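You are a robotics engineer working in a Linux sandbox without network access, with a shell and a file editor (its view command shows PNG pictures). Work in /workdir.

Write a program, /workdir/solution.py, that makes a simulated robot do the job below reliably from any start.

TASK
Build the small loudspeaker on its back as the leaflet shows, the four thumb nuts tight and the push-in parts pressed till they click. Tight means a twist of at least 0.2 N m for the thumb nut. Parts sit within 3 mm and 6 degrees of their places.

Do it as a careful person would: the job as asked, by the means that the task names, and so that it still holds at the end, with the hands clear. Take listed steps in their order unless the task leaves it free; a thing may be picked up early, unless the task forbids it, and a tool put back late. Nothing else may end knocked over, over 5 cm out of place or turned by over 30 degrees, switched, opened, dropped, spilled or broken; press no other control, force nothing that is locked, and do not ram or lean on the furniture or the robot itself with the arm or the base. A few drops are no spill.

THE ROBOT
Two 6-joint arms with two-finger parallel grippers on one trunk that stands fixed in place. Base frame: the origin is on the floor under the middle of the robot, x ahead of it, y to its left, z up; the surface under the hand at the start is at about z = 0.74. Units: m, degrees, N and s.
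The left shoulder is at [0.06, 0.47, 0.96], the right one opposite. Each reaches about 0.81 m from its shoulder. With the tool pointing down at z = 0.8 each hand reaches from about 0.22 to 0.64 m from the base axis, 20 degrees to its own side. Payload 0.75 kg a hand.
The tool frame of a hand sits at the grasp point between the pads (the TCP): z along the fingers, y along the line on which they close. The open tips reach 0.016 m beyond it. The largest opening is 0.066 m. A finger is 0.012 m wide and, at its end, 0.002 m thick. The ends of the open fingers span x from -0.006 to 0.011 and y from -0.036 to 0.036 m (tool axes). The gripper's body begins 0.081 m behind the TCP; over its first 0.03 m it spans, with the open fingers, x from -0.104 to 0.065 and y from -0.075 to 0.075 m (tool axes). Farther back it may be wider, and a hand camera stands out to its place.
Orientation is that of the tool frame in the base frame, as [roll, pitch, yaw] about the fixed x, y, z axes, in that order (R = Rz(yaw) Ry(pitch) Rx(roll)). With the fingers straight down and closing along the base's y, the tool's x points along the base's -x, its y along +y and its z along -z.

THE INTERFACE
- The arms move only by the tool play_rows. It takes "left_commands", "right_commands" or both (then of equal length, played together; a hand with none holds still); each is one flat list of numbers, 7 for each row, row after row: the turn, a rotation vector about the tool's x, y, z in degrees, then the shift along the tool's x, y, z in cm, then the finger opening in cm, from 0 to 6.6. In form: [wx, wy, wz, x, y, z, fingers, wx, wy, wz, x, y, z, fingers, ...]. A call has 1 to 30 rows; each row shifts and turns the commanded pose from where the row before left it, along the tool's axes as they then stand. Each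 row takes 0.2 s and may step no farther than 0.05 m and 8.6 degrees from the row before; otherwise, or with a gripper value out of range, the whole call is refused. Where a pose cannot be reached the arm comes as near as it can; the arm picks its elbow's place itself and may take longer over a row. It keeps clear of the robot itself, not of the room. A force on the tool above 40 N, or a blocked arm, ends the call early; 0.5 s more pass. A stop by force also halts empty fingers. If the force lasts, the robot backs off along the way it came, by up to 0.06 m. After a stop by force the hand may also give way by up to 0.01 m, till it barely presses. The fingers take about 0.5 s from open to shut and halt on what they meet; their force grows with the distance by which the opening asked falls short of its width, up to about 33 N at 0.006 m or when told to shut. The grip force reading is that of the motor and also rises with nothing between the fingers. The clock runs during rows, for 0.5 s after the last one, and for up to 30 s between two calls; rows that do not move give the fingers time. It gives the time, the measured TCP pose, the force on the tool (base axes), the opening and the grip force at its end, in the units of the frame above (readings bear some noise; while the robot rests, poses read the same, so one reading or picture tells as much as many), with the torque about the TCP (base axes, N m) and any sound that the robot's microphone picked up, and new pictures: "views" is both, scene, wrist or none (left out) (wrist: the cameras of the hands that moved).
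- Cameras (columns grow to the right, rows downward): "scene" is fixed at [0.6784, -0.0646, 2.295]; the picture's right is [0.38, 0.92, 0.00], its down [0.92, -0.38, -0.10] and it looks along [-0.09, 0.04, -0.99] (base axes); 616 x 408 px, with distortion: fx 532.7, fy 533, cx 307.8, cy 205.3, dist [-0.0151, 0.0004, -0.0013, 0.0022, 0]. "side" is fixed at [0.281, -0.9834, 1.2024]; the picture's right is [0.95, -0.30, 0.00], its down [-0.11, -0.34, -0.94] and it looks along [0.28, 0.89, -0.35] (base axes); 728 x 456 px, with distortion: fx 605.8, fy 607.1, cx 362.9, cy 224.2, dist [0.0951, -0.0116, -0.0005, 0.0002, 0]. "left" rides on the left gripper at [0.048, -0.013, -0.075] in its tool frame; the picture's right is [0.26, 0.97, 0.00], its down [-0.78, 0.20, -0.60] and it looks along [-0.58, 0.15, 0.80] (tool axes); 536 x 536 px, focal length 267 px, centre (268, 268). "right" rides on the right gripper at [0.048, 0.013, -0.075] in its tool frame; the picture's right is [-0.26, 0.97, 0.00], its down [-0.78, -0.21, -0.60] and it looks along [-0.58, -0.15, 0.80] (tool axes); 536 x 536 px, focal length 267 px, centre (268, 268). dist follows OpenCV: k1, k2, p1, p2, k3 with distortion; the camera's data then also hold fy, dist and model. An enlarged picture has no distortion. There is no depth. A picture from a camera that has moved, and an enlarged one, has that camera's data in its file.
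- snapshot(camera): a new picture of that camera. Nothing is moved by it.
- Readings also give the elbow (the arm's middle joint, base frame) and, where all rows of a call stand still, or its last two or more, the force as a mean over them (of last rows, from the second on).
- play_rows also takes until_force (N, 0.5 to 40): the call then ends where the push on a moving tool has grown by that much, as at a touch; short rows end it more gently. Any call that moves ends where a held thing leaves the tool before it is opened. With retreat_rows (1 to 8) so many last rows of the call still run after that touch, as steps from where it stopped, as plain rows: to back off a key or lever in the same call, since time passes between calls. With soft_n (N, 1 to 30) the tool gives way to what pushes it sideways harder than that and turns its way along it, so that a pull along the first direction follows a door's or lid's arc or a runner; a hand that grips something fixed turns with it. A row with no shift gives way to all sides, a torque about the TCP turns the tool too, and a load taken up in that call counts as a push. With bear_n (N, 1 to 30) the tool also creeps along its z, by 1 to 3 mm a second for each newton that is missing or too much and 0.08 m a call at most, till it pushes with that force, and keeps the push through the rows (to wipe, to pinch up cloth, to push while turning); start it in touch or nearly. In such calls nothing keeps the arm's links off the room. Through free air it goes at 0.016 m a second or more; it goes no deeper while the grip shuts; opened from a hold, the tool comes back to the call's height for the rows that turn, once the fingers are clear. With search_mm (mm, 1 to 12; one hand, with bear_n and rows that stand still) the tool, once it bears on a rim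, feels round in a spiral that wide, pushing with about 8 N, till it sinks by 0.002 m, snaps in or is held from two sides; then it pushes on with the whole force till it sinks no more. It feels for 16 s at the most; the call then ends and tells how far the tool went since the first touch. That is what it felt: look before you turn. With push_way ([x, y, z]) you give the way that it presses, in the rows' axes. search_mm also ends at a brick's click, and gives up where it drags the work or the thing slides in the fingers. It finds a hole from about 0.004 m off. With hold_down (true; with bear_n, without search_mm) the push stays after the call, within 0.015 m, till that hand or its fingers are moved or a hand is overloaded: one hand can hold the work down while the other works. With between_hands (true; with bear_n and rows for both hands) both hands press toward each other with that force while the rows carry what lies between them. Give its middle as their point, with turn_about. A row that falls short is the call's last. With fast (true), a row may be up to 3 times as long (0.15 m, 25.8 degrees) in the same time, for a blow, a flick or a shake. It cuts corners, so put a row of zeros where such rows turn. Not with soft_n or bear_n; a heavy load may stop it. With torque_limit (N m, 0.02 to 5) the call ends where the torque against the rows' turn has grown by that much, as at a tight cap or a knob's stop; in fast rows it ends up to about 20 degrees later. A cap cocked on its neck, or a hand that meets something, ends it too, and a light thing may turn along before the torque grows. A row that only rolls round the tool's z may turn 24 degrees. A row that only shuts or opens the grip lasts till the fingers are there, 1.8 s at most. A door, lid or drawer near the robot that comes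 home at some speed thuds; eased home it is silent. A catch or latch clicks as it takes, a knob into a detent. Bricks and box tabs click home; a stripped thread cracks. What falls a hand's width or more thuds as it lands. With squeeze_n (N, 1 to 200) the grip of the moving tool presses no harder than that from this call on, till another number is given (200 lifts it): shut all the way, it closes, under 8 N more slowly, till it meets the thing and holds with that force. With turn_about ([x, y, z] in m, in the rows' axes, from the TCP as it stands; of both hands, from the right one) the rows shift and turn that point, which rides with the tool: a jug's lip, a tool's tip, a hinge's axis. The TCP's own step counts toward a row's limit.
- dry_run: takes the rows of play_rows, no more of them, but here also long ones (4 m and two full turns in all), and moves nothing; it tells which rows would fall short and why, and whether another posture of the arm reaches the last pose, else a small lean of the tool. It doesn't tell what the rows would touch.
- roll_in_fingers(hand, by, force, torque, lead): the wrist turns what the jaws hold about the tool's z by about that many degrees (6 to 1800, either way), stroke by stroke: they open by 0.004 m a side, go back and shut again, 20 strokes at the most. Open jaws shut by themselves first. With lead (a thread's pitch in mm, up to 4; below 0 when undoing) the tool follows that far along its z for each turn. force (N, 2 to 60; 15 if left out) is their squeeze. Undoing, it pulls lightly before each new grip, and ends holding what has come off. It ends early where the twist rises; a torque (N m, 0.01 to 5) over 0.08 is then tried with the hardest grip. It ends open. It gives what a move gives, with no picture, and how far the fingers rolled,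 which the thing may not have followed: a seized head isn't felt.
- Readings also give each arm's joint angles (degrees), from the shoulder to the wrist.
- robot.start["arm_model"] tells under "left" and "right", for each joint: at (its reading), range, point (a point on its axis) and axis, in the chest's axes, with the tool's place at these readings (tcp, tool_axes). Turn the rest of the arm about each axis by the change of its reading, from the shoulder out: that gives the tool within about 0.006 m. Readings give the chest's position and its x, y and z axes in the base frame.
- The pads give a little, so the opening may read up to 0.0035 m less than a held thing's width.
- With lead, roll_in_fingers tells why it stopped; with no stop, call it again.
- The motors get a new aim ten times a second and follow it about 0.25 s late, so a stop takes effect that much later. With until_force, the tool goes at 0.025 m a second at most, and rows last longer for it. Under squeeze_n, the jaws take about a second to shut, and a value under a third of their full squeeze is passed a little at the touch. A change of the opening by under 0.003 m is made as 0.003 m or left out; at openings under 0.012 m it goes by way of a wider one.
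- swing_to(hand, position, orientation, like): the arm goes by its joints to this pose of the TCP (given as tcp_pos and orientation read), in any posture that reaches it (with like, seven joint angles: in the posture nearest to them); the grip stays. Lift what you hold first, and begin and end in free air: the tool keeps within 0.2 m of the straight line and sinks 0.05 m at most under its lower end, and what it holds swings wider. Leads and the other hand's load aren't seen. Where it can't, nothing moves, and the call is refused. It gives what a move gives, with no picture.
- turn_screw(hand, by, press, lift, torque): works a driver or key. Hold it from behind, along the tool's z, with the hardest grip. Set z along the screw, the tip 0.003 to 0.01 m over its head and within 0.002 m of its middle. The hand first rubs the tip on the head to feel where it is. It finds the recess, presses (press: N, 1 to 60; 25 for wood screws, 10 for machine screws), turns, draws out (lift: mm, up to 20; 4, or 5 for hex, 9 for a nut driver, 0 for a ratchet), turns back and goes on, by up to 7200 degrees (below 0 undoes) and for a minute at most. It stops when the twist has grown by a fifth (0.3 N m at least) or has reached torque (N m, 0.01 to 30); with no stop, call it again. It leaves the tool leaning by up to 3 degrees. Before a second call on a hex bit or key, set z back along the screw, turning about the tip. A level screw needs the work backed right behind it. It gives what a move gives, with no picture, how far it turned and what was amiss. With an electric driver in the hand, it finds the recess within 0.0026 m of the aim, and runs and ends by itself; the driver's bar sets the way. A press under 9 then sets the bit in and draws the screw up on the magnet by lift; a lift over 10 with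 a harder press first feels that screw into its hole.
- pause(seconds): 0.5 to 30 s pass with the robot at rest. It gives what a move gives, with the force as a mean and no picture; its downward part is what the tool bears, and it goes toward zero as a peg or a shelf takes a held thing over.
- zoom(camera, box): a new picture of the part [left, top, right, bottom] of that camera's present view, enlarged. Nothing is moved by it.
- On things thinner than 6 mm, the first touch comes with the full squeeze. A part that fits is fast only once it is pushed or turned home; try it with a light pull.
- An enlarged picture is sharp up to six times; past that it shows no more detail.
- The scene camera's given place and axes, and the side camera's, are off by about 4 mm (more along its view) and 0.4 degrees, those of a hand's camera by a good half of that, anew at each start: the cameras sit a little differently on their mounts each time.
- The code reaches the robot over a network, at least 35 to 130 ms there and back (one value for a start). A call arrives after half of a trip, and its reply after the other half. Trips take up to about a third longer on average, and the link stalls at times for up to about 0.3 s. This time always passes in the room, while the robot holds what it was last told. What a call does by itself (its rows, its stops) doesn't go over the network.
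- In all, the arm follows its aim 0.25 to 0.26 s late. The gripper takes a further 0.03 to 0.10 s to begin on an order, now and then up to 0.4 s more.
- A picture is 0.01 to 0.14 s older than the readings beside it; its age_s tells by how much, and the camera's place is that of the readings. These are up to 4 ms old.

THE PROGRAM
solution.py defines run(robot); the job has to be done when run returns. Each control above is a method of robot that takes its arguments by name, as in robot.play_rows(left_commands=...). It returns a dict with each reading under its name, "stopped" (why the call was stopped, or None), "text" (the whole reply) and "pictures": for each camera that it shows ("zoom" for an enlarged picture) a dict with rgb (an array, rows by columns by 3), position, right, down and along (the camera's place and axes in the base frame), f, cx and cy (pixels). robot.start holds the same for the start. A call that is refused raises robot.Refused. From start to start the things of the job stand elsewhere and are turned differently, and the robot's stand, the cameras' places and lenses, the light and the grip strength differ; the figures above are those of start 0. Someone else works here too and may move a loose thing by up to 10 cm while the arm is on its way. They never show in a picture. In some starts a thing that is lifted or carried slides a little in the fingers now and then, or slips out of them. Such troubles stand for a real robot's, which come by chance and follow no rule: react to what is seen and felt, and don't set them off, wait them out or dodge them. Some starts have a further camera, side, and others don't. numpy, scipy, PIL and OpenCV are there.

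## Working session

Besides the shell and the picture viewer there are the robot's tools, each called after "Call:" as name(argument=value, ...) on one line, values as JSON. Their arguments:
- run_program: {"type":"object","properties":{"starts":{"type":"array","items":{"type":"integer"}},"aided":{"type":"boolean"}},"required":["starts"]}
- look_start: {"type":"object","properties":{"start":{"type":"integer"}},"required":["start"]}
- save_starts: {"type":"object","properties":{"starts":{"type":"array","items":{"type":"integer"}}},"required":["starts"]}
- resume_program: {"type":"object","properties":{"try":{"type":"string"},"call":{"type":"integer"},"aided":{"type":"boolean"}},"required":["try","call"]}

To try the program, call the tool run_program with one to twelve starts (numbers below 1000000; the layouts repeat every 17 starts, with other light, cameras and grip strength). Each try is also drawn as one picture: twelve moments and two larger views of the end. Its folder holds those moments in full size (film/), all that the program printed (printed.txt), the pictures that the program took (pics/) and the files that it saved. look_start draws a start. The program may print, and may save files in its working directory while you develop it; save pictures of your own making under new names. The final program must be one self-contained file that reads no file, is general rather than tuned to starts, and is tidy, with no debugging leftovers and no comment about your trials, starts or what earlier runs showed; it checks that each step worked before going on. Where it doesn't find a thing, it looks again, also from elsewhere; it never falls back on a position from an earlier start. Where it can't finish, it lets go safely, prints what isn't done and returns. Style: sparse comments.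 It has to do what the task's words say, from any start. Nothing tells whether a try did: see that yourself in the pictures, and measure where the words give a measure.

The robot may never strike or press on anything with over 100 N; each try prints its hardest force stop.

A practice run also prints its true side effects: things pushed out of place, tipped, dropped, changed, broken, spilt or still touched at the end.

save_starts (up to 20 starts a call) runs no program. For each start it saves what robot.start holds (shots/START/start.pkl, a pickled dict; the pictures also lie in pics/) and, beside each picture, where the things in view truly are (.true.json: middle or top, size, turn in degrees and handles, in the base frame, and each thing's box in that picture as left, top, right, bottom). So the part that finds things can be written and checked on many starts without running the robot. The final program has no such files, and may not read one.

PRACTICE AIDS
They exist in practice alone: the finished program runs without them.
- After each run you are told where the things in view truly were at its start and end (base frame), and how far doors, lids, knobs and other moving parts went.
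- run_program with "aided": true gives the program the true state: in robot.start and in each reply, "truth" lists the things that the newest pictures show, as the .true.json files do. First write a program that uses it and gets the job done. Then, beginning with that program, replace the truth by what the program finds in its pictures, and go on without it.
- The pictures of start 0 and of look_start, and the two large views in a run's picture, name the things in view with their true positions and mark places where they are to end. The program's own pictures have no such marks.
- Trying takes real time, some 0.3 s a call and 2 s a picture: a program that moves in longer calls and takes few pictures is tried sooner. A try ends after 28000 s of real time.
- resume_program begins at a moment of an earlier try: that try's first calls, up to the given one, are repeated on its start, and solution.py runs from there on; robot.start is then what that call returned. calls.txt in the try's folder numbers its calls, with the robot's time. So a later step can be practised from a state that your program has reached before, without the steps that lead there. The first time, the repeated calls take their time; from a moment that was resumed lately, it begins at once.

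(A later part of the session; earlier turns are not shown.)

```bash
cd /workdir && cat src/a_geom.py src/b_shape.py src/c_parts.py
```

```text
"""Builds the small loudspeaker: board, damping blocks, baffle, thumb nuts, drivers, vents, knob."""
import itertools

import cv2
import numpy as np
from scipy.linalg import block_diag
from scipy.spatial import ConvexHull
from scipy.spatial.transform import Rotation

MM = 0.001
DEG = np.pi / 180
TABLE = 0.74
EX, EY, EZ = np.eye(3)
DOWN = np.diag([-1.0, 1.0, -1.0])
HANDS = ("left", "right")


class Trouble(Exception):
    """A step did not work out."""


# ---------------------------------------------------------------- geometry

def norm(v):
    return float(np.linalg.norm(v))


def unit(v):
    return v / (np.linalg.norm(v, axis=-1, keepdims=True) + 1e-12)


def wrap(a, period=2 * np.pi):
    return (a + period / 2) % period - period / 2


def turn(v):
    return cv2.Rodrigues(np.asarray(v, float))[0]


def turn_of(R):
    return Rotation.from_matrix(R).as_rotvec()


def pose(p=(0, 0, 0), R=np.eye(3)):
    T = np.eye(4)
    T[:3, :3], T[:3, 3] = R, p
    return T


def flat_pose(x, y, z, yaw=0.0):
    return pose((x, y, z), turn(EZ * yaw))


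def inv(T):
    return pose(-T[:3, :3].T @ T[:3, 3], T[:3, :3].T)


def apply(T, X):
    return np.asarray(X) @ T[:3, :3].T + T[:3, 3]


def nudged(T, x):
    """T shifted by x[:3] and turned about its own origin by x[3:], both along the outer axes."""
    return pose(T[:3, 3] + x[:3], turn(x[3:]) @ T[:3, :3])


def shifted(T, d):
    return pose(T[:3, 3] + d, T[:3, :3])


def offset(T, base):
    return np.r_[T[:3, 3] - base[:3, 3], turn_of(T[:3, :3] @ base[:3, :3].T)]


def bearing(v):
    return float(np.arctan2(v[1], v[0]))


def level(angle):
    return np.array([np.cos(angle), np.sin(angle), 0.0])


def angle_between(a, b):
    return float(np.arccos(np.clip(unit(a) @ unit(b), -1, 1)))


def turn_onto(a, b):
    return turn(unit(np.cross(a, b)) * angle_between(a, b))


def skew(v):
    return np.array([[0, -v[2], v[1]], [v[2], 0, -v[0]], [-v[1], v[0], 0]])


def carry(lever):
    """Turns a nudge about one point into the same nudge about a point that lies lever away."""
    return np.block([[np.eye(3), -skew(lever)], [np.zeros((3, 3)), np.eye(3)]])


def both(R):
    return np.kron(np.eye(2), R)


def spread(*sigmas):
    """Covariance of a pose from three sigmas in mm and three in degrees."""
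    return np.diag(np.square(np.array(sigmas) * [MM, MM, MM, DEG, DEG, DEG]))

# ---------------------------------------------------------------- shapes

class Shape:
    """Boxes (with holes along z), wedges and bodies turned about z, given in mm."""

    def __init__(self):
        self.boxes, self.holes, self.cones, self.wedges, self.lines, self.rings = [], [], [], [], [], []

    def box(self, centre, size, z, colour, holes=()):
        lo = np.r_[np.subtract(centre, np.divide(size, 2)), z[0]] * MM
        hi = np.r_[np.add(centre, np.divide(size, 2)), z[1]] * MM
        self.boxes.append(np.r_[lo, hi, colour])
        for a, b in itertools.combinations(itertools.product((0, 1), repeat=3), 2):
            if np.abs(np.subtract(a, b)).sum() == 1:
                self.lines.append(np.r_[np.where(a, hi, lo), np.where(b, hi, lo)])
        for x, y, r in holes:
            self.holes.append((len(self.boxes) - 1, x * MM, y * MM, r * MM))
            self.rings += [np.array([x, y, h, r]) * MM for h in z]
        return self

    def lathe(self, centre, *profile):
        """profile: (radius, height, colour of the stretch that follows), from the foot up and inward."""
        for (r0, z0, colour), (r1, z1, _) in zip(profile, profile[1:]):
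            z1 = z1 + 0.02 * (z0 == z1)
            self.cones.append(np.r_[np.array([*centre, r0, z0, r1, z1]) * MM, colour])
        self.rings += [np.array([*centre, z, r]) * MM for r, z, _ in profile if r > 0]
        return self

    def wedge(self, *sections):
        """A black convex body through rectangles (z, x range, y range); the first stretch has edges."""
        corners = np.array([[(x, y, z) for x in xs for y in ys] for z, xs, ys in sections]) * MM
        self.wedges.append(np.unique(ConvexHull(corners.reshape(-1, 3)).equations.round(7), axis=0))
        tip, back = corners[:2]
        self.lines += [np.r_[a, b] for a, b in zip([*tip, *tip], [*back, *tip[[1, 3, 0, 2]]])]
        return self

    def distance(self, X):
        """Distance from points to the shape, with its holes filled and its cones widened to cylinders."""
        gaps = [np.abs(X - (b[:3] + b[3:6]) / 2) - (b[3:6] - b[:3]) / 2 for b in self.boxes]
        gaps += [np.c_[np.hypot(*(X[:, :2] - c[:2]).T) - max(c[2], c[4]),
                       np.abs(X[:, 2] - (c[3] + c[5]) / 2) - abs(c[5] - c[3]) / 2] for c in self.cones]
        return min((np.linalg.norm(np.maximum(g, 0), axis=1) + np.minimum(g.max(1), 0)).min() for g in gaps)

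    def cast(self, eye, rays):
        """Depth, colour and normal of the first surface along each ray."""
        n = np.arange(len(rays))
        depth, colour, normal = np.full(len(n), np.inf), np.zeros((len(n), 3)), np.zeros((len(n), 3))
        rays = np.where(np.abs(rays) < 1e-9, 1e-9, rays)
        if self.boxes:
            B = np.array(self.boxes)
            a, b = (B[:, :3] - eye) / rays[:, None], (B[:, 3:6] - eye) / rays[:, None]
            near = np.minimum(a, b)
            enter, leave, face = near.max(2), np.maximum(a, b).min(2), near.argmax(2)
            for k, x, y, r in self.holes:
                o, d = eye[:2] - (x, y), rays[:, :2]
                qa, qb = (d * d).sum(1), d @ o
                root = np.sqrt(np.maximum(qb * qb - qa * (o @ o - r * r), 0))
                inside = ((-qb - root) / qa < enter[:, k]) & (enter[:, k] < (-qb + root) / qa)
                enter[inside, k], face[inside, k] = ((-qb + root) / qa)[inside], 0
            enter[(enter > leave) | (enter < 0)] = np.inf
            k = enter.argmin(1)
            depth, colour, normal = enter[n, k], B[k, 6:], -np.eye(3)[face[n, k]] * np.sign(rays)
        if self.cones:
            C = np.array(self.cones)
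            slope = (C[:, 4] - C[:, 2]) / (C[:, 5] - C[:, 3])
            o, r, dr = eye[:2] - C[:, :2], C[:, 2] + slope * (eye[2] - C[:, 3]), rays[:, 2:] * slope
            qa, qb = (rays[:, :2] ** 2).sum(1)[:, None] - dr * dr, rays[:, :2] @ o.T - r * dr
            disc = qb * qb - qa * ((o * o).sum(1) - r * r)
            t = (np.array([-1, 1])[:, None, None] * np.sqrt(np.abs(disc)) - qb) / qa
            along = (eye[2] + t * rays[:, 2:] - C[:, 3]) / (C[:, 5] - C[:, 3])
            t = np.where((disc > 0) & (along >= 0) & (along <= 1) & (t > 0), t, np.inf).min(0)
            k = t.argmin(1)
            hit = t[n, k] < depth
            k, t = k[hit], t[n, k][hit]
            out = unit(np.c_[unit(o[k] + t[:, None] * rays[hit, :2]), -slope[k]])
            depth[hit], colour[hit] = t, C[k, 6:]
            normal[hit] = -out * np.sign((out * rays[hit]).sum(1))[:, None]
        for planes in self.wedges:
            speed = rays @ planes[:, :3].T + 1e-12
            t = -(planes[:, :3] @ eye + planes[:, 3]) / speed
            enter, leave = np.where(speed < 0, t, -np.inf).max(1), np.where(speed < 0, np.inf, t).min(1)
            hit = (enter < leave) & (enter > 0) & (enter < depth)
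            depth[hit], colour[hit], normal[hit] = enter[hit], BLACK, 0
        return depth, colour, normal

    def outline(self, eye, pitch):
        """Points and tangents on all edges and silhouettes; pitch(points) gives their spacing."""
        lines = list(self.lines)
        for x, y, r0, z0, r1, z1, *_ in self.cones:
            to = eye[:2] - (x, y)
            cos = (r0 + (r1 - r0) / (z1 - z0) * (eye[2] - z0)) / (norm(to) + 1e-9)
            for side in (-1, 1) if abs(cos) < 1 else ():
                d = level(bearing(to) + side * np.arccos(cos))
                lines.append(np.r_[(x, y, z0) + r0 * d, (x, y, z1) + r1 * d])
        points, tangents = [], []
        for line in lines:
            a, b = line[:3], line[3:]
            n = int(norm(b - a) / pitch((a + b) / 2))
            points.append(a + (np.arange(n)[:, None] + 0.5) / max(n, 1) * (b - a))
            tangents.append(np.tile(unit(b - a), (n, 1)))
        for ring in self.rings:
            a = np.linspace(0, 2 * np.pi, max(8, int(2 * np.pi * ring[3] / pitch(ring[:3]))), endpoint=False)
            points.append(ring[:3] + ring[3] * np.c_[np.cos(a), np.sin(a), 0 * a])
            tangents.append(np.c_[-np.sin(a), np.cos(a), 0 * a])
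        return np.vstack(points), np.vstack(tangents)

WOOD, PLY, WALNUT, SLATE = (185, 140, 85), (175, 132, 80), (85, 58, 48), (72, 70, 75)
STEEL, BRASS, COPPER, RED = (215, 210, 200), (205, 145, 25), (150, 70, 25), (185, 52, 38)
GREEN, YELLOW, WHITE, FOAM = (55, 110, 62), (220, 170, 45), (225, 208, 185), (165, 150, 132)
BLACK, DARK, CONE, ALLOY = (55, 51, 49), (22, 20, 17), (138, 143, 124), (190, 182, 170)
CORNERS = list(itertools.product((-1, 1), repeat=2))
STUDS = [(114 * i, 64 * j) for i, j in CORNERS]
RIM, FACE = 72, 84


def cabinet_shape():
    s = Shape().box((0, 0), (237, 137), (0, 10.3), PLY)
    for k in (-1, 1):
        s.box((0, 74.2 * k), (260, 11.6), (0, RIM), WALNUT).box((124.2 * k, 0), (11.6, 136.8), (0, RIM), WALNUT)
        s.box((28.5 * k - 50, 0), (3.5, 98.5), (10.3, 15.8), PLY)
    for k in (-1, 0, 1):
        s.box((-50, 47.5 * k), (53.5, 3.5), (10.3, 15.8), PLY)
    for i, j in CORNERS:
        s.box((111.4 * i, 61.4 * j), (14, 14), (10.3, 71.6), PLY)
        s.lathe((114 * i, 64 * j), (2.4, 71.6, STEEL), (2.4, 90, STEEL), (0, 91, None))
        s.lathe((72 + 28 * i, 19.3 * j), (4.5, 10.3, WHITE), (4.5, 17, WHITE), (0, 17, None))
        if j < 0:
            s.lathe((72 + 28 * i, -19.3), (2.2, 17, WHITE), (2.2, 24.4, WHITE), (0, 24.4, None))
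    return s


SHAPES = {
    "cabinet": cabinet_shape(),
    "baffle": Shape()
    .box((0, 0), (260, 160), (0, 12), SLATE,
         [(x, y, 3.6) for x, y in STUDS] + [(-50, 0, 45.1), (58, 0, 18.7), (30, 50, 13.5), (30, -50, 13.5)])
    .lathe((108, 0), (4.8, 12, STEEL), (4.8, 14.2, STEEL), (2.4, 14.2, STEEL), (2.4, 24, STEEL), (0, 24, None)),
    "board": Shape()
    .box((0, 0), (72, 55), (0, 2.5), GREEN, [(28, -19, 3), (-28, -19, 3)])
    .box((27, 9), (7.9, 24), (2.5, 9.4), WHITE)
    .lathe((-27, 12), (5.4, 2.5, YELLOW), (5.4, 14.3, YELLOW), (0, 14.3, None))
    .lathe((0, 0), (16, 2.5, BLACK), (16, 4.7, BLACK), (14.7, 4.7, COPPER), (14.7, 23, BLACK), (16, 23, BLACK),
           (16, 25, BLACK), (0, 25, None)),
    "block": Shape().box((0, 0), (49.4, 40.4), (0, 23.7), FOAM),
    "nut": Shape().lathe((0, 0), (9, 0, BLACK), (9, 4.5, BLACK), (13.05, 4.5, BRASS), (13.05, 14, BRASS),
                         (3.3, 14, BLACK), (3.3, 0, None)),
    "woofer": Shape().lathe((0, 0), (30, 0, BLACK), (30, 14, BLACK), (44, 44.5, BLACK), (54, 44.5, BLACK),
                            (54, 48.5, BLACK), (41, 48.5, DARK), (34.1, 46.3, CONE), (10.8, 40, COPPER),
                            (10.8, 61, COPPER), (7, 68, COPPER), (0, 71, None)),
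    "tweeter": Shape().lathe((0, 0), (18.2, 0, (150, 120, 80)), (18.2, 21.5, BLACK), (25, 21.5, (200, 160, 110)),
                             (25, 30.6, ALLOY), (22, 32.2, ALLOY), (11, 27.6, BLACK), (0, 29.5, None)),
    "vent": Shape().lathe((0, 0), (10, 0, RED), (11.9, 0, RED), (13.1, 1.8, RED), (13.1, 42.3, RED), (17, 42.3, RED),
                          (17, 51.4, RED), (13.9, 51.4, (90, 20, 12)), (10, 0, None)),
    "knob": Shape().lathe((0, 0), (8.6, 0, (95, 78, 60)), (7.9, 10.9, WHITE), (7.6, 19, WHITE), (0, 19, None)),
}



def fingers_shape(gap, whole=True):
    s = Shape()
    for k in (-1, 1):
        tip, middle, knee, root = ((z, xs, k * (gap / 2 / MM + np.array(ys))) for z, xs, ys in FINGER)
        s.wedge(tip, middle)
        if whole:
            s.wedge(middle, knee).wedge(knee, root)
    return s


FINGER = [(15.2, (-1, 8.6), (0, 2.3)), (-20, (-13.6, 15.8), (3.4, 17.3)), (-44, (-22, 24), (5.3, 29)),
          (-81, (-25, 29), (7, 33))]
CLOUDS = {kind: np.vstack([shape.outline(EZ, lambda _: 0.015)[0], np.reshape(shape.lines, (-1, 3))])
          for kind, shape in SHAPES.items()}
BODY = np.array([p for xs, ys, zs in [((-25, 0, 30), range(-75, 76, 15), (-81,)),
                                      ((45, 65), (-25, -8, 8, 25), (-66, -85, -105)),
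                                      ((-45, -65, -88, -110), (-24, 0, 24), (-100, -125))]
                 for p in itertools.product(xs, ys, zs)]) * MM
FINGER_CLOUD = fingers_shape(0).outline(EZ, lambda _: 0.009)[0]


def hand_cloud(gap):
    return np.vstack([BODY, FINGER_CLOUD + np.sign(FINGER_CLOUD[:, 1:2] + 1e-9) * EY * gap / 2])


class Grip:
    """Where the pads meet a part (mm) and the heading along which they close (None: any; AXIAL: along z).

    A grip with a penalty serves only to move the part nearer, not to fit it.
    """

    def __init__(self, point, heading, width, squeeze=200, penalty=0.0, spare=20, lean=50, skew=0):
        self.point, self.heading, self.width = np.array(point) * MM, heading, width * MM
        self.opening, self.squeeze, self.penalty = min(width + spare, 66) * MM, squeeze, penalty
        self.lean, self.skews = lean * DEG, {0, -skew * DEG, skew * DEG}


AXIAL = "axial"
PAD = np.array([2.5, 0, 8.5]) * MM
GRIPS = {
    "cabinet": [*(Grip((x, 74.2 * k, 56), 90, 11.6, spare=26, lean=30) for x in (-70, 0, 70) for k in (-1, 1)),
                *(Grip((124.2 * k, 0, 56), 0, 11.6, spare=26, lean=30) for k in (-1, 1))],
    "board": [*(Grip((0, 0, 16), heading, 29.4, 25) for heading in (90, 70, 110)), Grip((0, 0, 24), None, 32, 25, 0.7)],
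    "block": [Grip((0, 0, 17), 0, 49.4, 8), Grip((0, 0, 15), 90, 40.4, 8, 0.1, spare=26, skew=18)],
    "baffle": [Grip((17.2, 0, 7), 0, 44.2, spare=16, lean=36),
               *(Grip((3.3, 33.3 * k, 7), 32 * k, 35.8, 200, 1, spare=12, lean=21) for k in (-1, 1)),
               *(Grip((-50, 62.5 * k, 7), 90, 35, 200, 2) for k in (-1, 1)),
               *(Grip((30, 71.7 * k, 7), 90, 16.5, 200, 2.2, spare=12, lean=29) for k in (-1, 1)),
               Grip((103.4, 0, 7), 0, 53.3, 200, 2.4, lean=36), Grip((-112.5, 0, 7), 0, 35, 200, 2.6)],
    "nut": [Grip((0, 0, 10), None, 26, 25)],
    "woofer": [Grip((0, 0, 53), None, 21.6)],
    "tweeter": [Grip((0, 0, 30), None, 50)],
    "vent": [Grip((0, 0, 51), None, 34)],
    "knob": [Grip((0, 0, 14), None, 16.2)],
}
GRIPS_LYING = {
    "vent": [Grip((0, 0, 47), None, 34), Grip((0, 0, 27), None, 26.2, 25, 1.5, skew=22),
             Grip((0, 0, 25.7), AXIAL, 51.4, 25, 2)],
    "knob": [Grip((0, 0, 10), None, 16.2, skew=22), Grip((0, 0, 9.5), AXIAL, 19, 25, 1, skew=18)],
}
# In the leaflet's order: where each part's foot goes, in the cabinet's frame (mm).
SEATS = [("board", (72, 0, 17)), ("block", (-50, -23.75, 10.3)), ("block", (-50, 23.75, 10.3)),
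         ("baffle", (0, 0, RIM)), *(("nut", (*STUDS[k], FACE)) for k in (0, 3, 1, 2)),
         ("tweeter", (58, 0, FACE - 21.5)), ("woofer", (-50, 0, FACE - 44.5)),
         ("vent", (30, -50, FACE - 42.3)), ("vent", (30, 50, FACE - 42.3)), ("knob", (108, 0, FACE + 2.2))]
# Height of each part's foot when it first meets the work (mm).
FIRST_TOUCH = {"board": 24.4, "block": 15.8, "baffle": 91, "nut": 91, "tweeter": FACE, "woofer": FACE - 36,
               "vent": FACE, "knob": RIM + 24}


class Part:
    def __init__(self, kind, T):
        self.kind, self.pose, self.shape, self.cloud = kind, T, SHAPES[kind], CLOUDS[kind]
        self.seat = None

    @property
    def place(self):
        return self.pose[:3, 3]

    @property
    def upright(self):
        return self.pose[2, 2] > 0.9

    @property
    def round(self):
        return not self.shape.boxes
```

```bash
cd /workdir && cat src/d_view.py src/e_kin.py
```

```text
# ---------------------------------------------------------------- seeing

class View:
    """A picture with the pose of its camera (x right, y down, z along)."""

    def __init__(self, picture, camera=None):
        self.rgb = picture["rgb"].astype(np.float32)
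        self.f, self.centre = float(picture["f"]), np.array([picture["cx"], picture["cy"]]) - 0.5
        self.size = np.array(self.rgb.shape[1::-1])
        self.camera = camera_pose(picture) if camera is None else camera
        self.arm, self.fingers = None, []
        self.key = picture.get('position'), picture.get('age_s'), picture['cx']  #D

    def project(self, X):
        q = (np.asarray(X) - self.camera[:3, 3]) @ self.camera[:3, :3]
        return q[..., :2] / np.maximum(q[..., 2:], 1e-3) * self.f + self.centre, q[..., 2]

    def rays(self, uv):
        return np.c_[(uv - self.centre) / self.f, np.ones(len(uv))] @ self.camera[:3, :3].T

    def on_plane(self, uv, z):
        rays = self.rays(np.reshape(uv, (-1, 2)))
        return self.camera[:3, 3] + rays * (z - self.camera[2, 3]) / np.minimum(rays[:, 2:], -1e-3)

    def inside(self, uv, margin=3):
        return ((uv > margin) & (uv < self.size - 1 - margin)).all(-1)

    def render(self, uv, bodies):
        """Depth, expected colour and index of the body (-1: none) seen at these pixels."""
        rays = self.rays(uv)
        depth, colour, owner = np.full(len(uv), np.inf), np.tile(np.float64(WOOD), (len(uv), 1)), np.full(len(uv), -1)
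        for k, (shape, T) in enumerate(bodies):
            d, c, n = shape.cast(apply(inv(T), self.camera[:3, 3]), rays @ T[:3, :3])
            hit = d < depth
            depth[hit], owner[hit] = d[hit], k
            colour[hit] = c[hit] * (0.6 + 0.4 * np.clip(n[hit] @ T[2, :3], 0, 1))[:, None]
        return depth, colour, owner

    def edges(self, shape, T, others=(), pitch=4.0):
        """The visible edges of a shape: points in its frame, normals in the picture, expected colour steps."""
        eye = apply(inv(T), self.camera[:3, 3])
        P, tangent = shape.outline(eye, lambda p: pitch * norm(p - eye) / self.f)
        uv, z = self.project(apply(T, P))
        along = self.project(apply(T, P + 1e-4 * tangent))[0] - uv
        keep = self.inside(uv) & (z > 0.02) & (np.linalg.norm(along, axis=1) * z / self.f > 2e-5)
        P, uv, z, normal = P[keep], uv[keep], z[keep], unit(along[keep])[:, ::-1] * (1, -1)
        probes = np.vstack([uv + k * normal for k in (-0.15, 0.15, -1.2, 1.2)])
        depth, colour, owner = (a.reshape(4, len(P), *a.shape[1:])
                                for a in self.render(probes, [(shape, T), *others, *self.fingers]))
        slack = np.maximum(1.5 * MM, 2.5 * z / self.f)
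        close, far = colour[1] - colour[0], colour[3] - colour[2]
        strength = np.linalg.norm(far, axis=1) / np.linalg.norm(colour[2] + colour[3], axis=1) * 2
        keep = ((depth[:2].min(0) > z - slack) & (owner[:2] == 0).any(0) & (strength > 0.15)
                & ((owner[2:] <= 0) | (depth[2:] > z - slack)).all(0) & ((close * far).sum(1) > 0.3 * (far * far).sum(1)))
        # Foam in shadow and bright metal may be darker or lighter than anything but black.
        known = (colour[2:].max(2).min(0) < 60) | all(shape is not SHAPES[kind] for kind in ("block", "nut", "tweeter"))
        return P[keep], normal[keep], (unit(far) * known[:, None])[keep]

    def response(self, uv, normal, step, reach, blur):
        """How well the picture matches the expected colour steps, along each normal."""
        s = np.arange(-reach - 1.0, reach + 1.1, 0.5)
        image = cv2.GaussianBlur(self.rgb, (0, 0), blur)
        profile = 0
        for side in (-1.2, 0, 1.2):
            at = (uv + side * normal[:, ::-1] * (1, -1))[:, None] + s[:, None] * normal[:, None]
            profile = profile + cv2.remap(image, at.astype(np.float32), None, cv2.INTER_LINEAR,
                                          borderMode=cv2.BORDER_REPLICATE) / 3
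        change = profile[:, 4:] - profile[:, :-4]
        size = np.linalg.norm(change, axis=2)
        agree = np.where(step.any(1)[:, None], np.einsum("nsc,nc->ns", change, step) / (size + 1e-6), 0.7)
        mean = unit(profile[:, 4:] + profile[:, :-4])
        hue = np.linalg.norm(change - mean * (change * mean).sum(2, keepdims=True), axis=2)
        return s[2:-2], size * np.clip(agree + 0.1, 0, 1) + hue, np.linalg.norm(profile[:, 2:-2], axis=2)

    def candidates(self, uv, normal, step, reach, blur):
        """For each edge point the few best places along its normal, and how distinct they are (0 to 1)."""
        s, score, bright = self.response(uv, normal, step, reach, blur)
        a, b, c = score[:, :-2], score[:, 1:-1], score[:, 2:]
        peak = np.where((b >= a) & (b > c), b / (bright[:, 1:-1] * 0.06 + 6) * max(1, blur), 0)
        rows, best = np.arange(len(uv))[:, None], np.argsort(-peak, axis=1)[:, :4]
        fine = 0.25 * (a - c) / np.minimum(a - 2 * b + c, -1e-6)
        peak = peak[rows, best]
        return (s[1:-1] + np.clip(fine, -0.25, 0.25))[rows, best], np.clip(peak - 0.45, 0, None) / (peak + 0.3)

    def jacobian(self, X, origin, normal):
        """Change of the edges' places along their normals with a nudge of the body."""
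        q = (X - self.camera[:3, 3]) @ self.camera[:3, :3]
        g = (np.c_[normal, -(normal * q[:, :2]).sum(1) / q[:, 2]] * self.f / q[:, 2:]) @ self.camera[:3, :3].T
        return np.c_[g, np.cross(X - origin, g)]

    def coarse(self, shape, T, others, reach):
        """Slides a shape across the picture, by up to reach pixels, to where its edges match best."""
        P, normal, step = self.edges(shape, T, others)
        if len(P) < 8:
            return T, 0.0
        pick = np.linspace(0, len(P) - 1, min(len(P), 150)).astype(int)
        (uv, z), normal, step = self.project(apply(T, P[pick])), normal[pick], step[pick]
        grid = float(np.clip(np.ptp(uv, axis=0).max() / 45, 1, 4))
        image = cv2.GaussianBlur(self.rgb, (0, 0), 0.8 * grid)
        scale = (np.linalg.norm(image, axis=2, keepdims=True) * 0.06 + 6) / grid * 4
        gx, gy = (cv2.Sobel(image, -1, dx, 1 - dx) / scale for dx in (1, 0))
        s = np.arange(-(reach // grid), reach // grid + 1) * grid
        shifts = np.stack(np.meshgrid(s, s), -1).reshape(-1, 2)
        shifts = shifts[np.linalg.norm(shifts, axis=1) <= reach]
        at = (uv[None] + shifts[:, None]).astype(np.float32)
        known = step.any(1)
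        step = np.where(known[:, None], step, (0.8, 0.5, 0.2))
        ax, ay = ((cv2.remap(g, at, None, cv2.INTER_LINEAR) * step).sum(2) for g in (gx, gy))
        across = ax * normal[:, 0] + ay * normal[:, 1]
        across = np.where(known, across, np.abs(across))
        score = (np.clip(across, 0, None) ** 3 / (np.hypot(ax, ay) ** 3 + 0.8 * np.hypot(ax, ay) ** 2 + 0.05)).mean(1)
        k = np.argmax(score * (1 - 0.15 * (shifts ** 2).sum(1) / reach ** 2))
        return shifted(T, self.camera[:3, :2] @ shifts[k] * np.median(z) / self.f), float(score[k])

    def fit(self, shape, prior, cov, others=(), start=None, reach=8):
        """Fits a shape's edges to the picture, given a prior pose and its covariance."""
        T = prior if start is None else start
        firm = np.linalg.inv(cov)
        for reach in [r for r in (16, 8, 4) if r <= reach] + [2.5, 2]:
            P, normal, step = self.edges(shape, T, others)
            if len(P) < 8:
                return Fit(prior, np.zeros((6, 6)), 0.0, 0)
            seen = self.project(apply(T, P))[0]
            places, distinct = self.candidates(seen, normal, step, int(reach + 1), max(0.7, reach / 8))
            for width in np.geomspace(reach * 0.7, max(reach * 0.25, 0.7), 5):
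                X = apply(T, P)
                miss = places - ((self.project(X)[0] - seen) * normal).sum(1)[:, None]
                vote = distinct / (1 + (miss / width) ** 2) ** 2
                rows, k = np.arange(len(P)), vote.argmax(1)
                miss, J = miss[rows, k], self.jacobian(X, T[:3, 3], normal)
                weight = vote[rows, k] / (width ** 2 + len(P) / 150)
                info = (J.T * weight) @ J
                T = nudged(T, np.linalg.solve(info + firm, J.T @ (weight * miss) - firm @ offset(T, prior)))
        good = np.clip(2.5 * distinct, 0, 1) * (np.abs(places - (places[rows, k] - miss)[:, None]) < 1.2)
        return Fit(T, info, float(good.max(1).mean()), len(P))

    def find(self, shape, prior, cov, others=(), least=0.6):
        """Like fit, but searches as widely as the covariance asks."""
        reach = 3 * np.sqrt(np.linalg.eigvalsh(cov[:3, :3])[-1]) * self.f / norm(prior[:3, 3] - self.camera[:3, 3])
        fit = self.fit(shape, prior, cov, others) if reach < 12 else Fit(prior, None, 0.0, 0)
        if fit.quality < max(least, 0.8):
            twist = min(np.sqrt(cov[5, 5]), 10 * DEG)
            steps = int(twist / DEG / 1.5 + 0.5) if shape.boxes or prior[2, 2] < 0.9 else 0
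            starts = [self.coarse(shape, nudged(prior, np.r_[0, 0, 0, 0, 0, a]), others, np.clip(reach, 15, 90))
                      for a in np.linspace(-2 * twist, 2 * twist, 2 * min(steps, 3) + 1) * (steps > 0)]
            for start, _ in sorted(starts, key=lambda s: -s[1])[:2]:
                fit = max(fit, self.fit(shape, prior, cov, others, start), key=lambda f: f.quality)
        log_fit(self, shape, prior, fit, others)  #D
        return fit


class Fit:
    def __init__(self, T, info, quality, count):
        self.pose, self.info, self.quality, self.count = T, info, quality, count


def camera_pose(picture):
    axes = np.array([picture["right"], picture["down"], picture["along"]], float).T
    return pose(picture["position"], Rotation.from_matrix(axes).as_matrix())


# ---------------------------------------------------------------- arm kinematics

SHOULDER = {"left": np.array([0.06, 0.47, 0.96]), "right": np.array([0.06, -0.47, 0.96])}
UPPER, FORE, WRIST = np.array([0.06, 0.0, 0.3]), 0.3, 0.1997
AXES = (EZ, EY, EY, EX, EY, EX)
HAND_AXES = np.array([[0.0, 0, 1], [0, 1, 0], [-1, 0, 0]])
LIMITS = np.radians([[-150, -60, -60, -100, 15, -166], [150, 68, 70, 100, 120, 166]])


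def forward(side, q):
    """Tool pose and its Jacobian for joint angles q (the elbow reads 0 at a right angle)."""
    p, R, points, axes = SHOULDER[side], np.eye(3), [], []
    for angle, axis, link in zip(q, AXES, (0 * EX, UPPER, FORE * EX, 0 * EX, WRIST * EX, 0 * EX)):
        points.append(p)
        axes.append(R @ axis)
        R = R @ turn(axis * angle)
        p = p + R @ link
    return pose(p, R @ HAND_AXES), np.c_[np.cross(axes, p - np.array(points)), axes].T


def inverse(side, T):
    """Joint angles for a tool pose, with the arm stretched toward it if it is too far."""
    w = T[:3, 3] - WRIST * T[:3, 2] - SHOULDER[side]
    upper, far = norm(UPPER), norm(w)
    lift = np.arccos(np.clip((upper ** 2 + far ** 2 - FORE ** 2) / (2 * upper * far), -1, 1))
    bend = np.arccos(np.clip((far ** 2 - upper ** 2 - FORE ** 2) / (2 * upper * FORE), -1, 1))
    slope = np.arctan2(w[2], norm(w[:2])) + lift
    heading, shoulder = bearing(w), np.arctan2(UPPER[2], UPPER[0]) - slope
    M = (turn(EZ * heading) @ turn(EY * (bend - slope))).T @ T[:3, :3] @ HAND_AXES.T
    return np.array([heading, shoulder, bend - slope - shoulder, np.arctan2(M[1, 0], -M[2, 0]),
                     np.arccos(np.clip(M[0, 0], -1, 1)), np.arctan2(M[0, 1], M[0, 2])])
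```

```bash
cd /workdir && cat src/f_arm.py src/g_plan.py
```

```text
class Arm:
    """One arm. Its methods take and give true poses; the errors of its readings are in offsets and mount."""

    # Every descent starts with the joints set off like this, so that their friction always acts the same way.
    PRELOAD = np.radians([0.6, 0, -2.2, 1.2, 2.2, 1.5])

    def __init__(self, robot, side):
        self.robot, self.side, self.shoulder = robot, side, SHOULDER[side]
        self.take(robot.start)
        self.command = self.reading
        self.mount = self.stated_mount = inv(self.reading) @ camera_pose(robot.start["pictures"][side])
        self.offsets, self.lead = np.zeros(6), np.radians([-0.1, 0, 0.5, -0.2, -0.4, -0.2])
        self.opening, self.parked = 0.066, False
        self.load = self.hold = self.taken = None

    def take(self, reply):
        turned = Rotation.from_euler("xyz", reply[self.side + "_orientation"], degrees=True)
        self.reading = pose(reply[self.side + "_tcp_pos"], turned.as_matrix())
        self.gap, self.text = reply[self.side + "_finger_gap"], reply["text"].lower()
        log_call(self, reply)  #D
        if reply["stopped"]:
            self.command = self.reading
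        return reply["stopped"]

    @property
    def pose(self):
        return forward(self.side, inverse(self.side, self.reading) + self.offsets)[0]

    def joints(self, T):
        return inverse(self.side, T) - self.offsets

    def radius(self, p):
        return np.linalg.norm((p - self.shoulder)[..., :2], axis=-1)

    def strain(self, T):
        """How awkward a tool pose is for this arm; infinite where it is out of range."""
        q = self.joints(T)
        if (q < LIMITS[0]).any() or (q > LIMITS[1]).any() or self.radius(T[:3, 3] - WRIST * T[:3, 2]) < 0.25:
            return np.inf
        q = q / DEG
        return (min(0, q[2] + 35) / 35) ** 2 + (q[3] / 90) ** 2 + (max(0, abs(q[5]) - 110) / 100) ** 2

    def drawn_in(self, T):
        """The pose itself, or one nearer to the shoulder where it is too far."""
        w = T[:3, 3] - WRIST * T[:3, 2] - self.shoulder
        excess = norm(w[:2]) - np.sqrt(0.596 ** 2 - w[2] ** 2)
        return shifted(T, -level(bearing(w)) * max(excess, 0))

    def play(self, *legs, **options):
        """Moves the commanded pose through legs of (pose, metres a row)."""
        rows = []
        for goal, step in legs:
            spin, shift = turn_of(self.command[:3, :3].T @ goal[:3, :3]), goal[:3, 3] - self.command[:3, 3]
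            n = int(max(norm(shift) / step, norm(spin) / min(8 * DEG, 5 * step))) + 1
            rows += [[*spin / n / DEG, *shift / n * 100 @ self.command[:3, :3] @ turn(spin * k / n)] for k in range(n)]
            self.command = goal
        for first in range(0, len(rows), 30):
            self.send(rows[first:first + 30], **options)

    def send(self, rows, **options):
        flat = [float(x) for row in rows for x in (*row, self.opening * 100)]
        if self.take(self.robot.play_rows(**{self.side + "_commands": flat}, **options)):
            raise Trouble(f"the {self.side} arm was stopped")

    def stay(self, rows=1, **options):
        self.send([[0] * 6] * rows, **options)

    def set_fingers(self, opening, squeeze=200):
        self.opening = float(np.clip(opening, 0, 0.066))
        self.stay(squeeze_n=squeeze)

    def aim(self, T):
        return forward(self.side, self.joints(T) + self.lead)[0]

    def swing(self, T):
        q, sign = self.joints(T), -1 if self.side == "left" else 1
        self.command, self.parked = forward(self.side, q)[0], False
        like = np.insert(q / DEG * (sign, 1, 1, sign, 1, sign) + (0, 0, 90, 0, 0, 0), 2, 0)
        angles = Rotation.from_matrix(self.command[:3, :3]).as_euler("xyz", degrees=True)
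        if self.take(self.robot.swing_to(hand=self.side, position=self.command[:3, 3].tolist(),
                                         orientation=angles.tolist(), like=like.tolist())):
            raise Trouble(f"the {self.side} arm was stopped")

    def rise(self, height):
        """Lifts the tool straight up by at least this much."""
        goal = self.reading[2, 3] + height
        for _ in range(3):
            missing = goal - self.reading[2, 3]
            if missing > 0.002:
                slack = max(0, self.reading[2, 3] - self.command[2, 3] + 0.018)
                self.play((self.drawn_in(shifted(self.command, EZ * (missing + slack))), 0.025))

    def descend(self, T, height=0.035, learning=0.8):
        """Comes down to a pose from above, and learns by how much the joints trail."""
        goal = self.aim(T)
        top = forward(self.side, inverse(self.side, self.drawn_in(shifted(goal, EZ * height))) + self.PRELOAD)[0]
        self.play((top, 0.03), (shifted(goal, EZ * 0.4 * height), 0.012), (goal, 0.006))
        miss = offset(self.pose, T)
        trail = np.clip(inverse(self.side, self.command) - inverse(self.side, self.reading), -3 * DEG, 3 * DEG)
        self.lead = self.lead + learning * (trail - self.lead)
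        log("descend miss", *mmdeg(miss), "lead", (self.lead / DEG).round(1))  #D
        return miss

    def sink(self, depth, step=0.004):
        self.play((shifted(self.command, -EZ * depth), step))

    def look(self):
        picture = self.robot.snapshot(camera=self.side)["pictures"][self.side]
        self.reading = camera_pose(picture) @ inv(self.stated_mount)
        view = View(picture)
        self.place_view(view)
        return view

    def place_view(self, view):
        view.arm, view.camera, view.fingers = self, self.pose @ self.mount, [(fingers_shape(self.gap), self.pose)]


class Calibration:
    """A Kalman filter over both arms' joint offsets and camera mounts, the scene camera and the work."""

    SLOTS = {"left": (slice(0, 6), slice(6, 12)), "right": (slice(12, 18), slice(18, 24))}
    SCENE, WORK = slice(24, 30), slice(30, 36)

    def __init__(self, arms):
        self.arms, self.scene, self.work = arms, np.zeros(6), np.eye(4)
        arm = [np.diag(np.square(np.radians([1.5, 1, 1, 3, 1.5, 3]))), spread(2, 2, 2.5, 0.25, 0.25, 0.25)]
        self.cov = block_diag(*arm, *arm, spread(4, 4, 8, 0.4, 0.4, 0.4), spread(0, 0, 0.3, 0.05, 0.05, 0))

    def loosen(self, shift, twist):
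        self.cov[self.WORK, self.WORK] += spread(shift, shift, 0, 0, 0, twist)

    def sensitivity(self, view, point):
        """How a thing at this point seems to move in a view with each of the errors."""
        H, from_camera = np.zeros((6, len(self.cov))), carry(point - view.camera[:3, 3])
        if view.arm is None:
            H[:, self.SCENE] = -from_camera
        else:
            tool, J = forward(view.arm.side, inverse(view.arm.side, view.arm.pose))
            joints, mount = self.SLOTS[view.arm.side]
            H[:, joints], H[:, mount] = -carry(point - tool[:3, 3]) @ J, -from_camera @ both(tool[:3, :3])
        return H

    def doubt(self, view, point):
        H = self.sensitivity(view, point)
        return H @ self.cov @ H.T

    def learn(self, view, shape, T, H, noise, others, least):
        """Fits a shape that is expected at T and corrects the errors; gives its pose in the corrected view."""
        S = H @ self.cov @ H.T + noise
        fit = view.find(shape, T, S, others, least)
        if fit.quality < least:
            return None
        gain = self.cov @ H.T
        change = gain @ np.linalg.solve(S, offset(fit.pose, T))
        self.cov += np.diag((0.04 * change) ** 2) - gain @ np.linalg.solve(np.eye(6) + fit.info @ S, fit.info) @ gain.T
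        self.cov = (self.cov + self.cov.T) / 2
        seen = inv(view.camera) @ fit.pose
        for arm in self.arms:
            joints, mount = self.SLOTS[arm.side]
            arm.offsets, arm.mount = arm.offsets + change[joints], nudged(arm.mount, change[mount])
        self.scene, self.work = self.scene + change[self.SCENE], nudged(self.work, change[self.WORK])
        if view.arm is None:
            view.camera = nudged(view.camera, change[self.SCENE])
        else:
            view.arm.place_view(view)
            log("offsets", view.arm.side, (view.arm.offsets / DEG).round(1), mmdeg(offset(view.arm.mount, view.arm.stated_mount))[0])  #D
        return view.camera @ seen

    def see_work(self, view, shape, others, least=0.6):
        H = self.sensitivity(view, self.work[:3, 3])
        H[:, self.WORK] = np.eye(6)
        return self.learn(view, shape, self.work, H, spread(0.8, 0.8, 0.8, 0.25, 0.25, 0.25), others, least)

    def see_fingers(self, arm):
        view = arm.look()
        H, view.fingers = self.sensitivity(view, arm.pose[:3, 3]), []
        H[:, self.SLOTS[arm.side][0]] = 0
        noise = spread(0.3, 0.2, 0.3, 0.05, 0.05, 0.05)
        return self.learn(view, fingers_shape(arm.gap, False), arm.pose, H, noise, (), 0.85) is not None


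# ---------------------------------------------------------------- planning

STAND = (0.19, 0.83)
ROOM = np.array([[0.21, -0.52], [0.68, 0.56]])
CELL = 0.004
TILTS = np.radians([0, -10, 10, -20, 20, -28, 28, -35, 35, -41, 41, -47, 47])
REGRASP = 1.6


class Grasp:
    """An arm, a grip, and the tool's pose in the part's frame before and after the fingers shut."""

    def __init__(self, arm, grip, taking, tool, tilt, cost):
        self.arm, self.grip, self.taking, self.tool, self.tilt, self.cost = arm, grip, taking, tool, tilt, cost


def cheapest(options, surcharge, tries=400):
    """Of (cost, option) pairs the best, with a surcharge that is slow to work out."""
    best = (np.inf, None)
    for cost, option in sorted(options, key=lambda o: o[0])[:tries]:
        if cost >= best[0]:
            break
        best = min(best, (cost + surcharge(option), option), key=lambda o: o[0])
    return best


def outline_of(points):
    return cv2.convexHull(np.float32(points[:, :2]))[:, 0]


def glide(start, goal, share):
    """The cabinet's pose on its way over the table, clear of the robot's stand."""
    step = offset(goal, start) * share
    T = nudged(start, step * (1, 1, 0, 0, 0, 1))
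    return shifted(T, EX * max(0, STAND[0] + 0.02 - apply(T, CLOUDS["cabinet"])[:, 0].min()))


class Bench:
    """What lies where, and how the hands can get at it."""

    def __init__(self, arms):
        self.arms, self.parts, self.reserved = arms, [], None

    def of_kind(self, kind):
        return [p for p in self.parts if p.kind == kind]

    def loose(self, kind=None):
        return [p for p in self.parts if p.seat is None and p.kind != "cabinet" and kind in (None, p.kind)]

    def others(self, view, *skip):
        """The bodies that may hide the first of these parts."""
        box = view.project(apply(skip[0].pose, skip[0].cloud))[0]
        seen = [(p, view.project(apply(p.pose, p.cloud))[0]) for p in self.parts if p not in skip]
        return [(p.shape, p.pose) for p, uv in seen if (uv.min(0) < box.max(0)).all() and (uv.max(0) > box.min(0)).all()]

    def clearance(self, X, skip):
        room = [0.06, np.maximum(X[:, 0] - STAND[0], X[:, 2] - STAND[1]).min()]
        for part in self.parts:
            near = X[np.linalg.norm(X - part.place, axis=1) < np.linalg.norm(part.cloud, axis=1).max() + 0.06]
            if part not in skip and len(near):
                room.append(part.shape.distance(apply(inv(part.pose), near)))
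        return min(room)

    def crowding(self, T, opening, skip):
        X = apply(T, hand_cloud(opening))
        room = min(self.clearance(X, skip), X[:len(BODY), 2].min() - TABLE - 0.006)
        return np.inf if room < 0.002 else (max(0, 0.016 - room) / 0.01) ** 2 + max(0, X[:, 1].max() - 0.61) * 30

    def grasps(self, part, arms):
        """All grasps within the arms' range, with a cost that leaves out how crowded they are."""
        found, up = [], part.pose[:3, 2] if part.upright else EZ
        across = unit(np.cross(EZ, part.pose[:3, 2]))
        for grip in GRIPS[part.kind] if part.upright else GRIPS_LYING.get(part.kind, ()):
            if part.upright:
                headings = range(0, 180, 15) if grip.heading is None else [grip.heading]
                lines = [part.pose[:3, :3] @ level(a * DEG) for a in headings]
            else:
                lines = [np.cross(across, EZ) if grip.heading == AXIAL else across]
            point = apply(part.pose, grip.point)
            for line, sign, tilt in itertools.product(lines, (-1, 1), TILTS[np.abs(TILTS) <= grip.lean]):
                y, z = sign * line, turn(line * tilt) @ -up
                R = np.c_[np.cross(y, z), y, z]
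                T = pose(point - R @ (PAD * (part.kind != "nut", 1, 1)), R)
                T = shifted(T, EZ * max(0, TABLE + 0.002 - apply(T, FINGER_CLOUD)[:, 2].min()))
                for arm, twist in itertools.product(arms, grip.skews):
                    taking = inv(part.pose) @ pose(point, turn(EZ * twist)) @ shifted(T, -point)
                    cost = arm.strain(part.pose @ taking) + abs(tilt) + grip.penalty + 3 * abs(twist)
                    if cost < np.inf:
                        found.append(Grasp(arm, grip, taking, inv(part.pose) @ T, tilt, cost))
        return found

    def grasp_crowding(self, part, grasp):
        return self.crowding(part.pose @ grasp.taking, grasp.grip.opening, [part])

    def varied_grasps(self, part):
        """The best few grasps for each arm and tilt."""
        every, chosen = sorted(self.grasps(part, self.arms), key=lambda g: g.cost), []
        for arm, tilt in itertools.product(self.arms, set(np.abs(TILTS))):
            alike = [g for g in every if g.arm is arm and abs(g.tilt) == tilt][:24]
            for grasp in alike:
                grasp.cost += self.grasp_crowding(part, grasp)
            chosen += sorted((g for g in alike if g.cost < np.inf), key=lambda g: g.cost)[:4]
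        return chosen

    def seat_for(self, part, grasp, work, seat):
        """The cost of seating a part with this grasp, and its pose in the cabinet's frame."""
        def options():
            for yaw in np.arange(0, 360, 15) if part.round else (0, 180) if part.kind == "block" else (0,):
                S = pose(seat, turn(EZ * yaw * DEG))
                T = work @ S @ grasp.tool
                outward = (S @ grasp.tool)[:2, 0] @ seat[:2] / 0.1
                high = shifted(T, EZ * (FIRST_TOUCH[part.kind] * MM - seat[2] + 0.008))
                yield grasp.arm.strain(high) + 0.4 * (1.3 - outward), S

        skip = [part, *self.of_kind("baffle")]
        return cheapest(options(), lambda S: min(2, 0.3 * self.crowding(work @ S @ grasp.tool, grasp.grip.opening, skip)))

    def direct(self, part, work, seat):
        """A grasp with which an arm can both take the part and seat it, or None."""
        if not part.upright:
            return None
        options = [(g.cost, g) for g in self.grasps(part, self.fitters(part.kind, work, seat)) if g.grip.penalty == g.tilt == 0]
        return cheapest(options, lambda g: self.grasp_crowding(part, g) + self.seat_for(part, g, work, seat)[0])[1]

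    def fitters(self, kind, work, seat):
        reach = {arm: arm.radius(apply(work, seat + GRIPS[kind][0].point)) for arm in self.arms}
        return [arm for arm in self.arms if reach[arm] < max(0.578, min(reach.values()) + 1e-6)]

    def free_room(self, skip):
        """Gives a function that tells how far points on the table are from the nearest thing."""
        def cells(p):
            return np.round((p[..., :2] - ROOM[0] + 0.1) / CELL).astype(np.int32)

        free = np.ones(cells(ROOM[1] + 0.1)[::-1], np.uint8)
        for part in self.parts:
            if part is not skip:
                corners = cells(outline_of(apply(part.pose, part.cloud)))
                cv2.fillConvexPoly(free, corners, 0)
                cv2.polylines(free, [corners], True, 0, 9 if part.kind == "cabinet" else 1)
        if self.reserved is not None:
            cv2.fillConvexPoly(free, cells(self.reserved), 0)
            cv2.polylines(free, [cells(self.reserved)], True, 0, 9)
        distance = cv2.distanceTransform(free, cv2.DIST_L2, 5) * CELL

        def room(p):
            at = np.clip(cells(p), 0, np.array(free.shape[::-1]) - 1)
            inside = ((p[..., :2] > ROOM[0]) & (p[..., :2] < ROOM[1])).all(-1)
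            return distance[at[..., 1], at[..., 0]] * inside

        return room

    def work_left(self, p, axis, fitters):
        """How much more handling a part needs that rests at p with its axis pointing this way."""
        def fetch(r):
            near = (np.clip(r - 0.51, 0, None) / 0.07) ** 2 + (np.clip(0.33 - r, 0, None) / 0.05) ** 2
            return np.where(r < 0.565, near, REGRASP * (1 + (r > 0.67)) + 6 * (r - 0.5))

        if axis[2] > 0.9:
            return np.min([fetch(arm.radius(p)) for arm in fitters], axis=0)
        return REGRASP + np.min([fetch(arm.radius(p + 0.17 * axis)) + 0.5 * REGRASP * (arm not in fitters)
                                 + (unit((arm.shoulder - p)[..., :2]) @ axis[:2]) ** 2 for arm in self.arms], axis=0)

    def relay(self, part, fitters):
        """A grasp and a resting pose on the table from which the part is easier to fit; None if there is none."""
        grasps, room = self.varied_grasps(part), self.free_room(part)
        spots = np.array([(x, y, 0) for x in np.arange(0.23, 0.66, 0.015) for y in np.arange(-0.5, 0.55, 0.015)])
        stood = pose(EZ * TABLE, turn_onto(part.pose[:3, 2], EZ) @ part.pose[:3, :3])
        options, now = [], self.work_left(part.place, part.pose[:3, 2], fitters)
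        for rest, yaw in itertools.product([stood] + [shifted(part.pose, -part.place * (1, 1, 0))] * (not part.upright),
                                           np.radians(np.arange(0, 360, 20))):
            rest = flat_pose(0, 0, 0, yaw) @ rest
            rim = outline_of(apply(rest, part.cloud))
            rim = np.vstack([rim * k + np.roll(rim, 1, axis=0) * (1 - k) for k in np.arange(0, 1, 0.1 if len(rim) < 12 else 1)])
            gap = room(spots[:, None, :2] + np.vstack([rim, rim / 2])).min(1)
            left = self.work_left(spots, rest[:3, 2], fitters)
            cost = (np.where(gap > 0.012, (np.clip(0.045 - gap, 0, None) / 0.03) ** 2, np.inf) + left
                    + 5 * (left > max(now - 1, 0.8)) + np.linalg.norm((spots - part.place)[:, :2], axis=1))
            for grasp in grasps:
                T = rest @ grasp.tool
                wrist = spots + T[:3, 3] - WRIST * T[:3, 2] - grasp.arm.shoulder
                far = np.linalg.norm(wrist, axis=1)
                total = cost + np.where((far < 0.594) & (far > 0.3), (np.clip(far - 0.56, 0, None) / 0.05) ** 2, np.inf)
                if T[2, 2] < -0.55:
                    for k in np.argsort(total)[:24:3]:
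                        options.append((total[k] + grasp.cost, (grasp, shifted(rest, spots[k]))))

        def surcharge(option):
            grasp, rest = option
            strain = grasp.arm.strain(rest @ grasp.tool)
            return strain if strain == np.inf else strain + self.crowding(rest @ grasp.tool, grasp.grip.opening, [part])

        return cheapest(options, surcharge, 1500)[1]

    def site(self, cabinet):
        """Where the cabinet should stand so that the hands reach all its seats from straight above."""
        def reach_cost(arm, p):
            r = arm.radius(p)
            return np.inf if r > 0.572 else (max(0, r - 0.53) / 0.05) ** 2

        owners = {kind: [min(self.arms, key=lambda arm: arm.radius(p.place)) for p in self.loose(kind)] for kind in GRIPS}

        def fitting_cost(T):
            total = 0
            for kind, seat in SEATS:
                handover = 5 * REGRASP if kind == "baffle" else REGRASP
                point = apply(T, np.array(seat) * MM + GRIPS[kind][0].point)
                total += min(reach_cost(arm, point) + handover * np.mean([o is not arm for o in owners[kind]] or [0])
                             for arm in self.arms)
            return total

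        options = [(fitting_cost(cabinet.pose) - REGRASP, cabinet.pose)]
        for yaw, y in itertools.product(np.radians(np.arange(0, 360, 15)), np.arange(-0.2, 0.2, 0.015)):
            T = flat_pose(0, y, TABLE, yaw)
            T = shifted(T, EX * (STAND[0] + 0.025 - apply(T, cabinet.cloud)[:, 0].min()))
            options.append((fitting_cost(T) + 1.5 * abs(offset(T, cabinet.pose)[5]), T))

        def surcharge(T):
            return sum(10 if p.kind == "baffle" else 0.7 * REGRASP for p in self.in_the_way(self.swept(cabinet, T)))

        return cheapest(options, surcharge)[1]

    def swept(self, cabinet, goal):
        return outline_of(np.vstack([apply(glide(cabinet.pose, goal, k), cabinet.cloud) for k in np.linspace(0, 1, 7)]))

    def in_the_way(self, area):
        def near(part):
            rim = outline_of(apply(part.pose, part.cloud))
            return max(cv2.pointPolygonTest(area, p.tolist(), True) for p in rim) > -0.012

        return [part for part in self.loose() if near(part)]

    def haul(self, cabinet, goal):
        """The grasp on a wall that takes the cabinet farthest toward its site, and the poses on that way."""
        way = [glide(cabinet.pose, goal, k) for k in np.linspace(0, 1, 11)]
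        options = []
        for grasp in self.grasps(cabinet, self.arms):
            strains = list(itertools.takewhile(np.isfinite, (grasp.arm.strain(T @ grasp.tool) for T in way)))
            if len(strains) > 1:
                options.append((grasp.cost + 1.5 * max(strains) + 0.6 * (len(way) - len(strains)), (grasp, way[:len(strains)])))
        return cheapest(options, lambda o: max(self.crowding(T @ o[0].tool, 0.03, [cabinet]) for T in o[1][::2]))[1]
```

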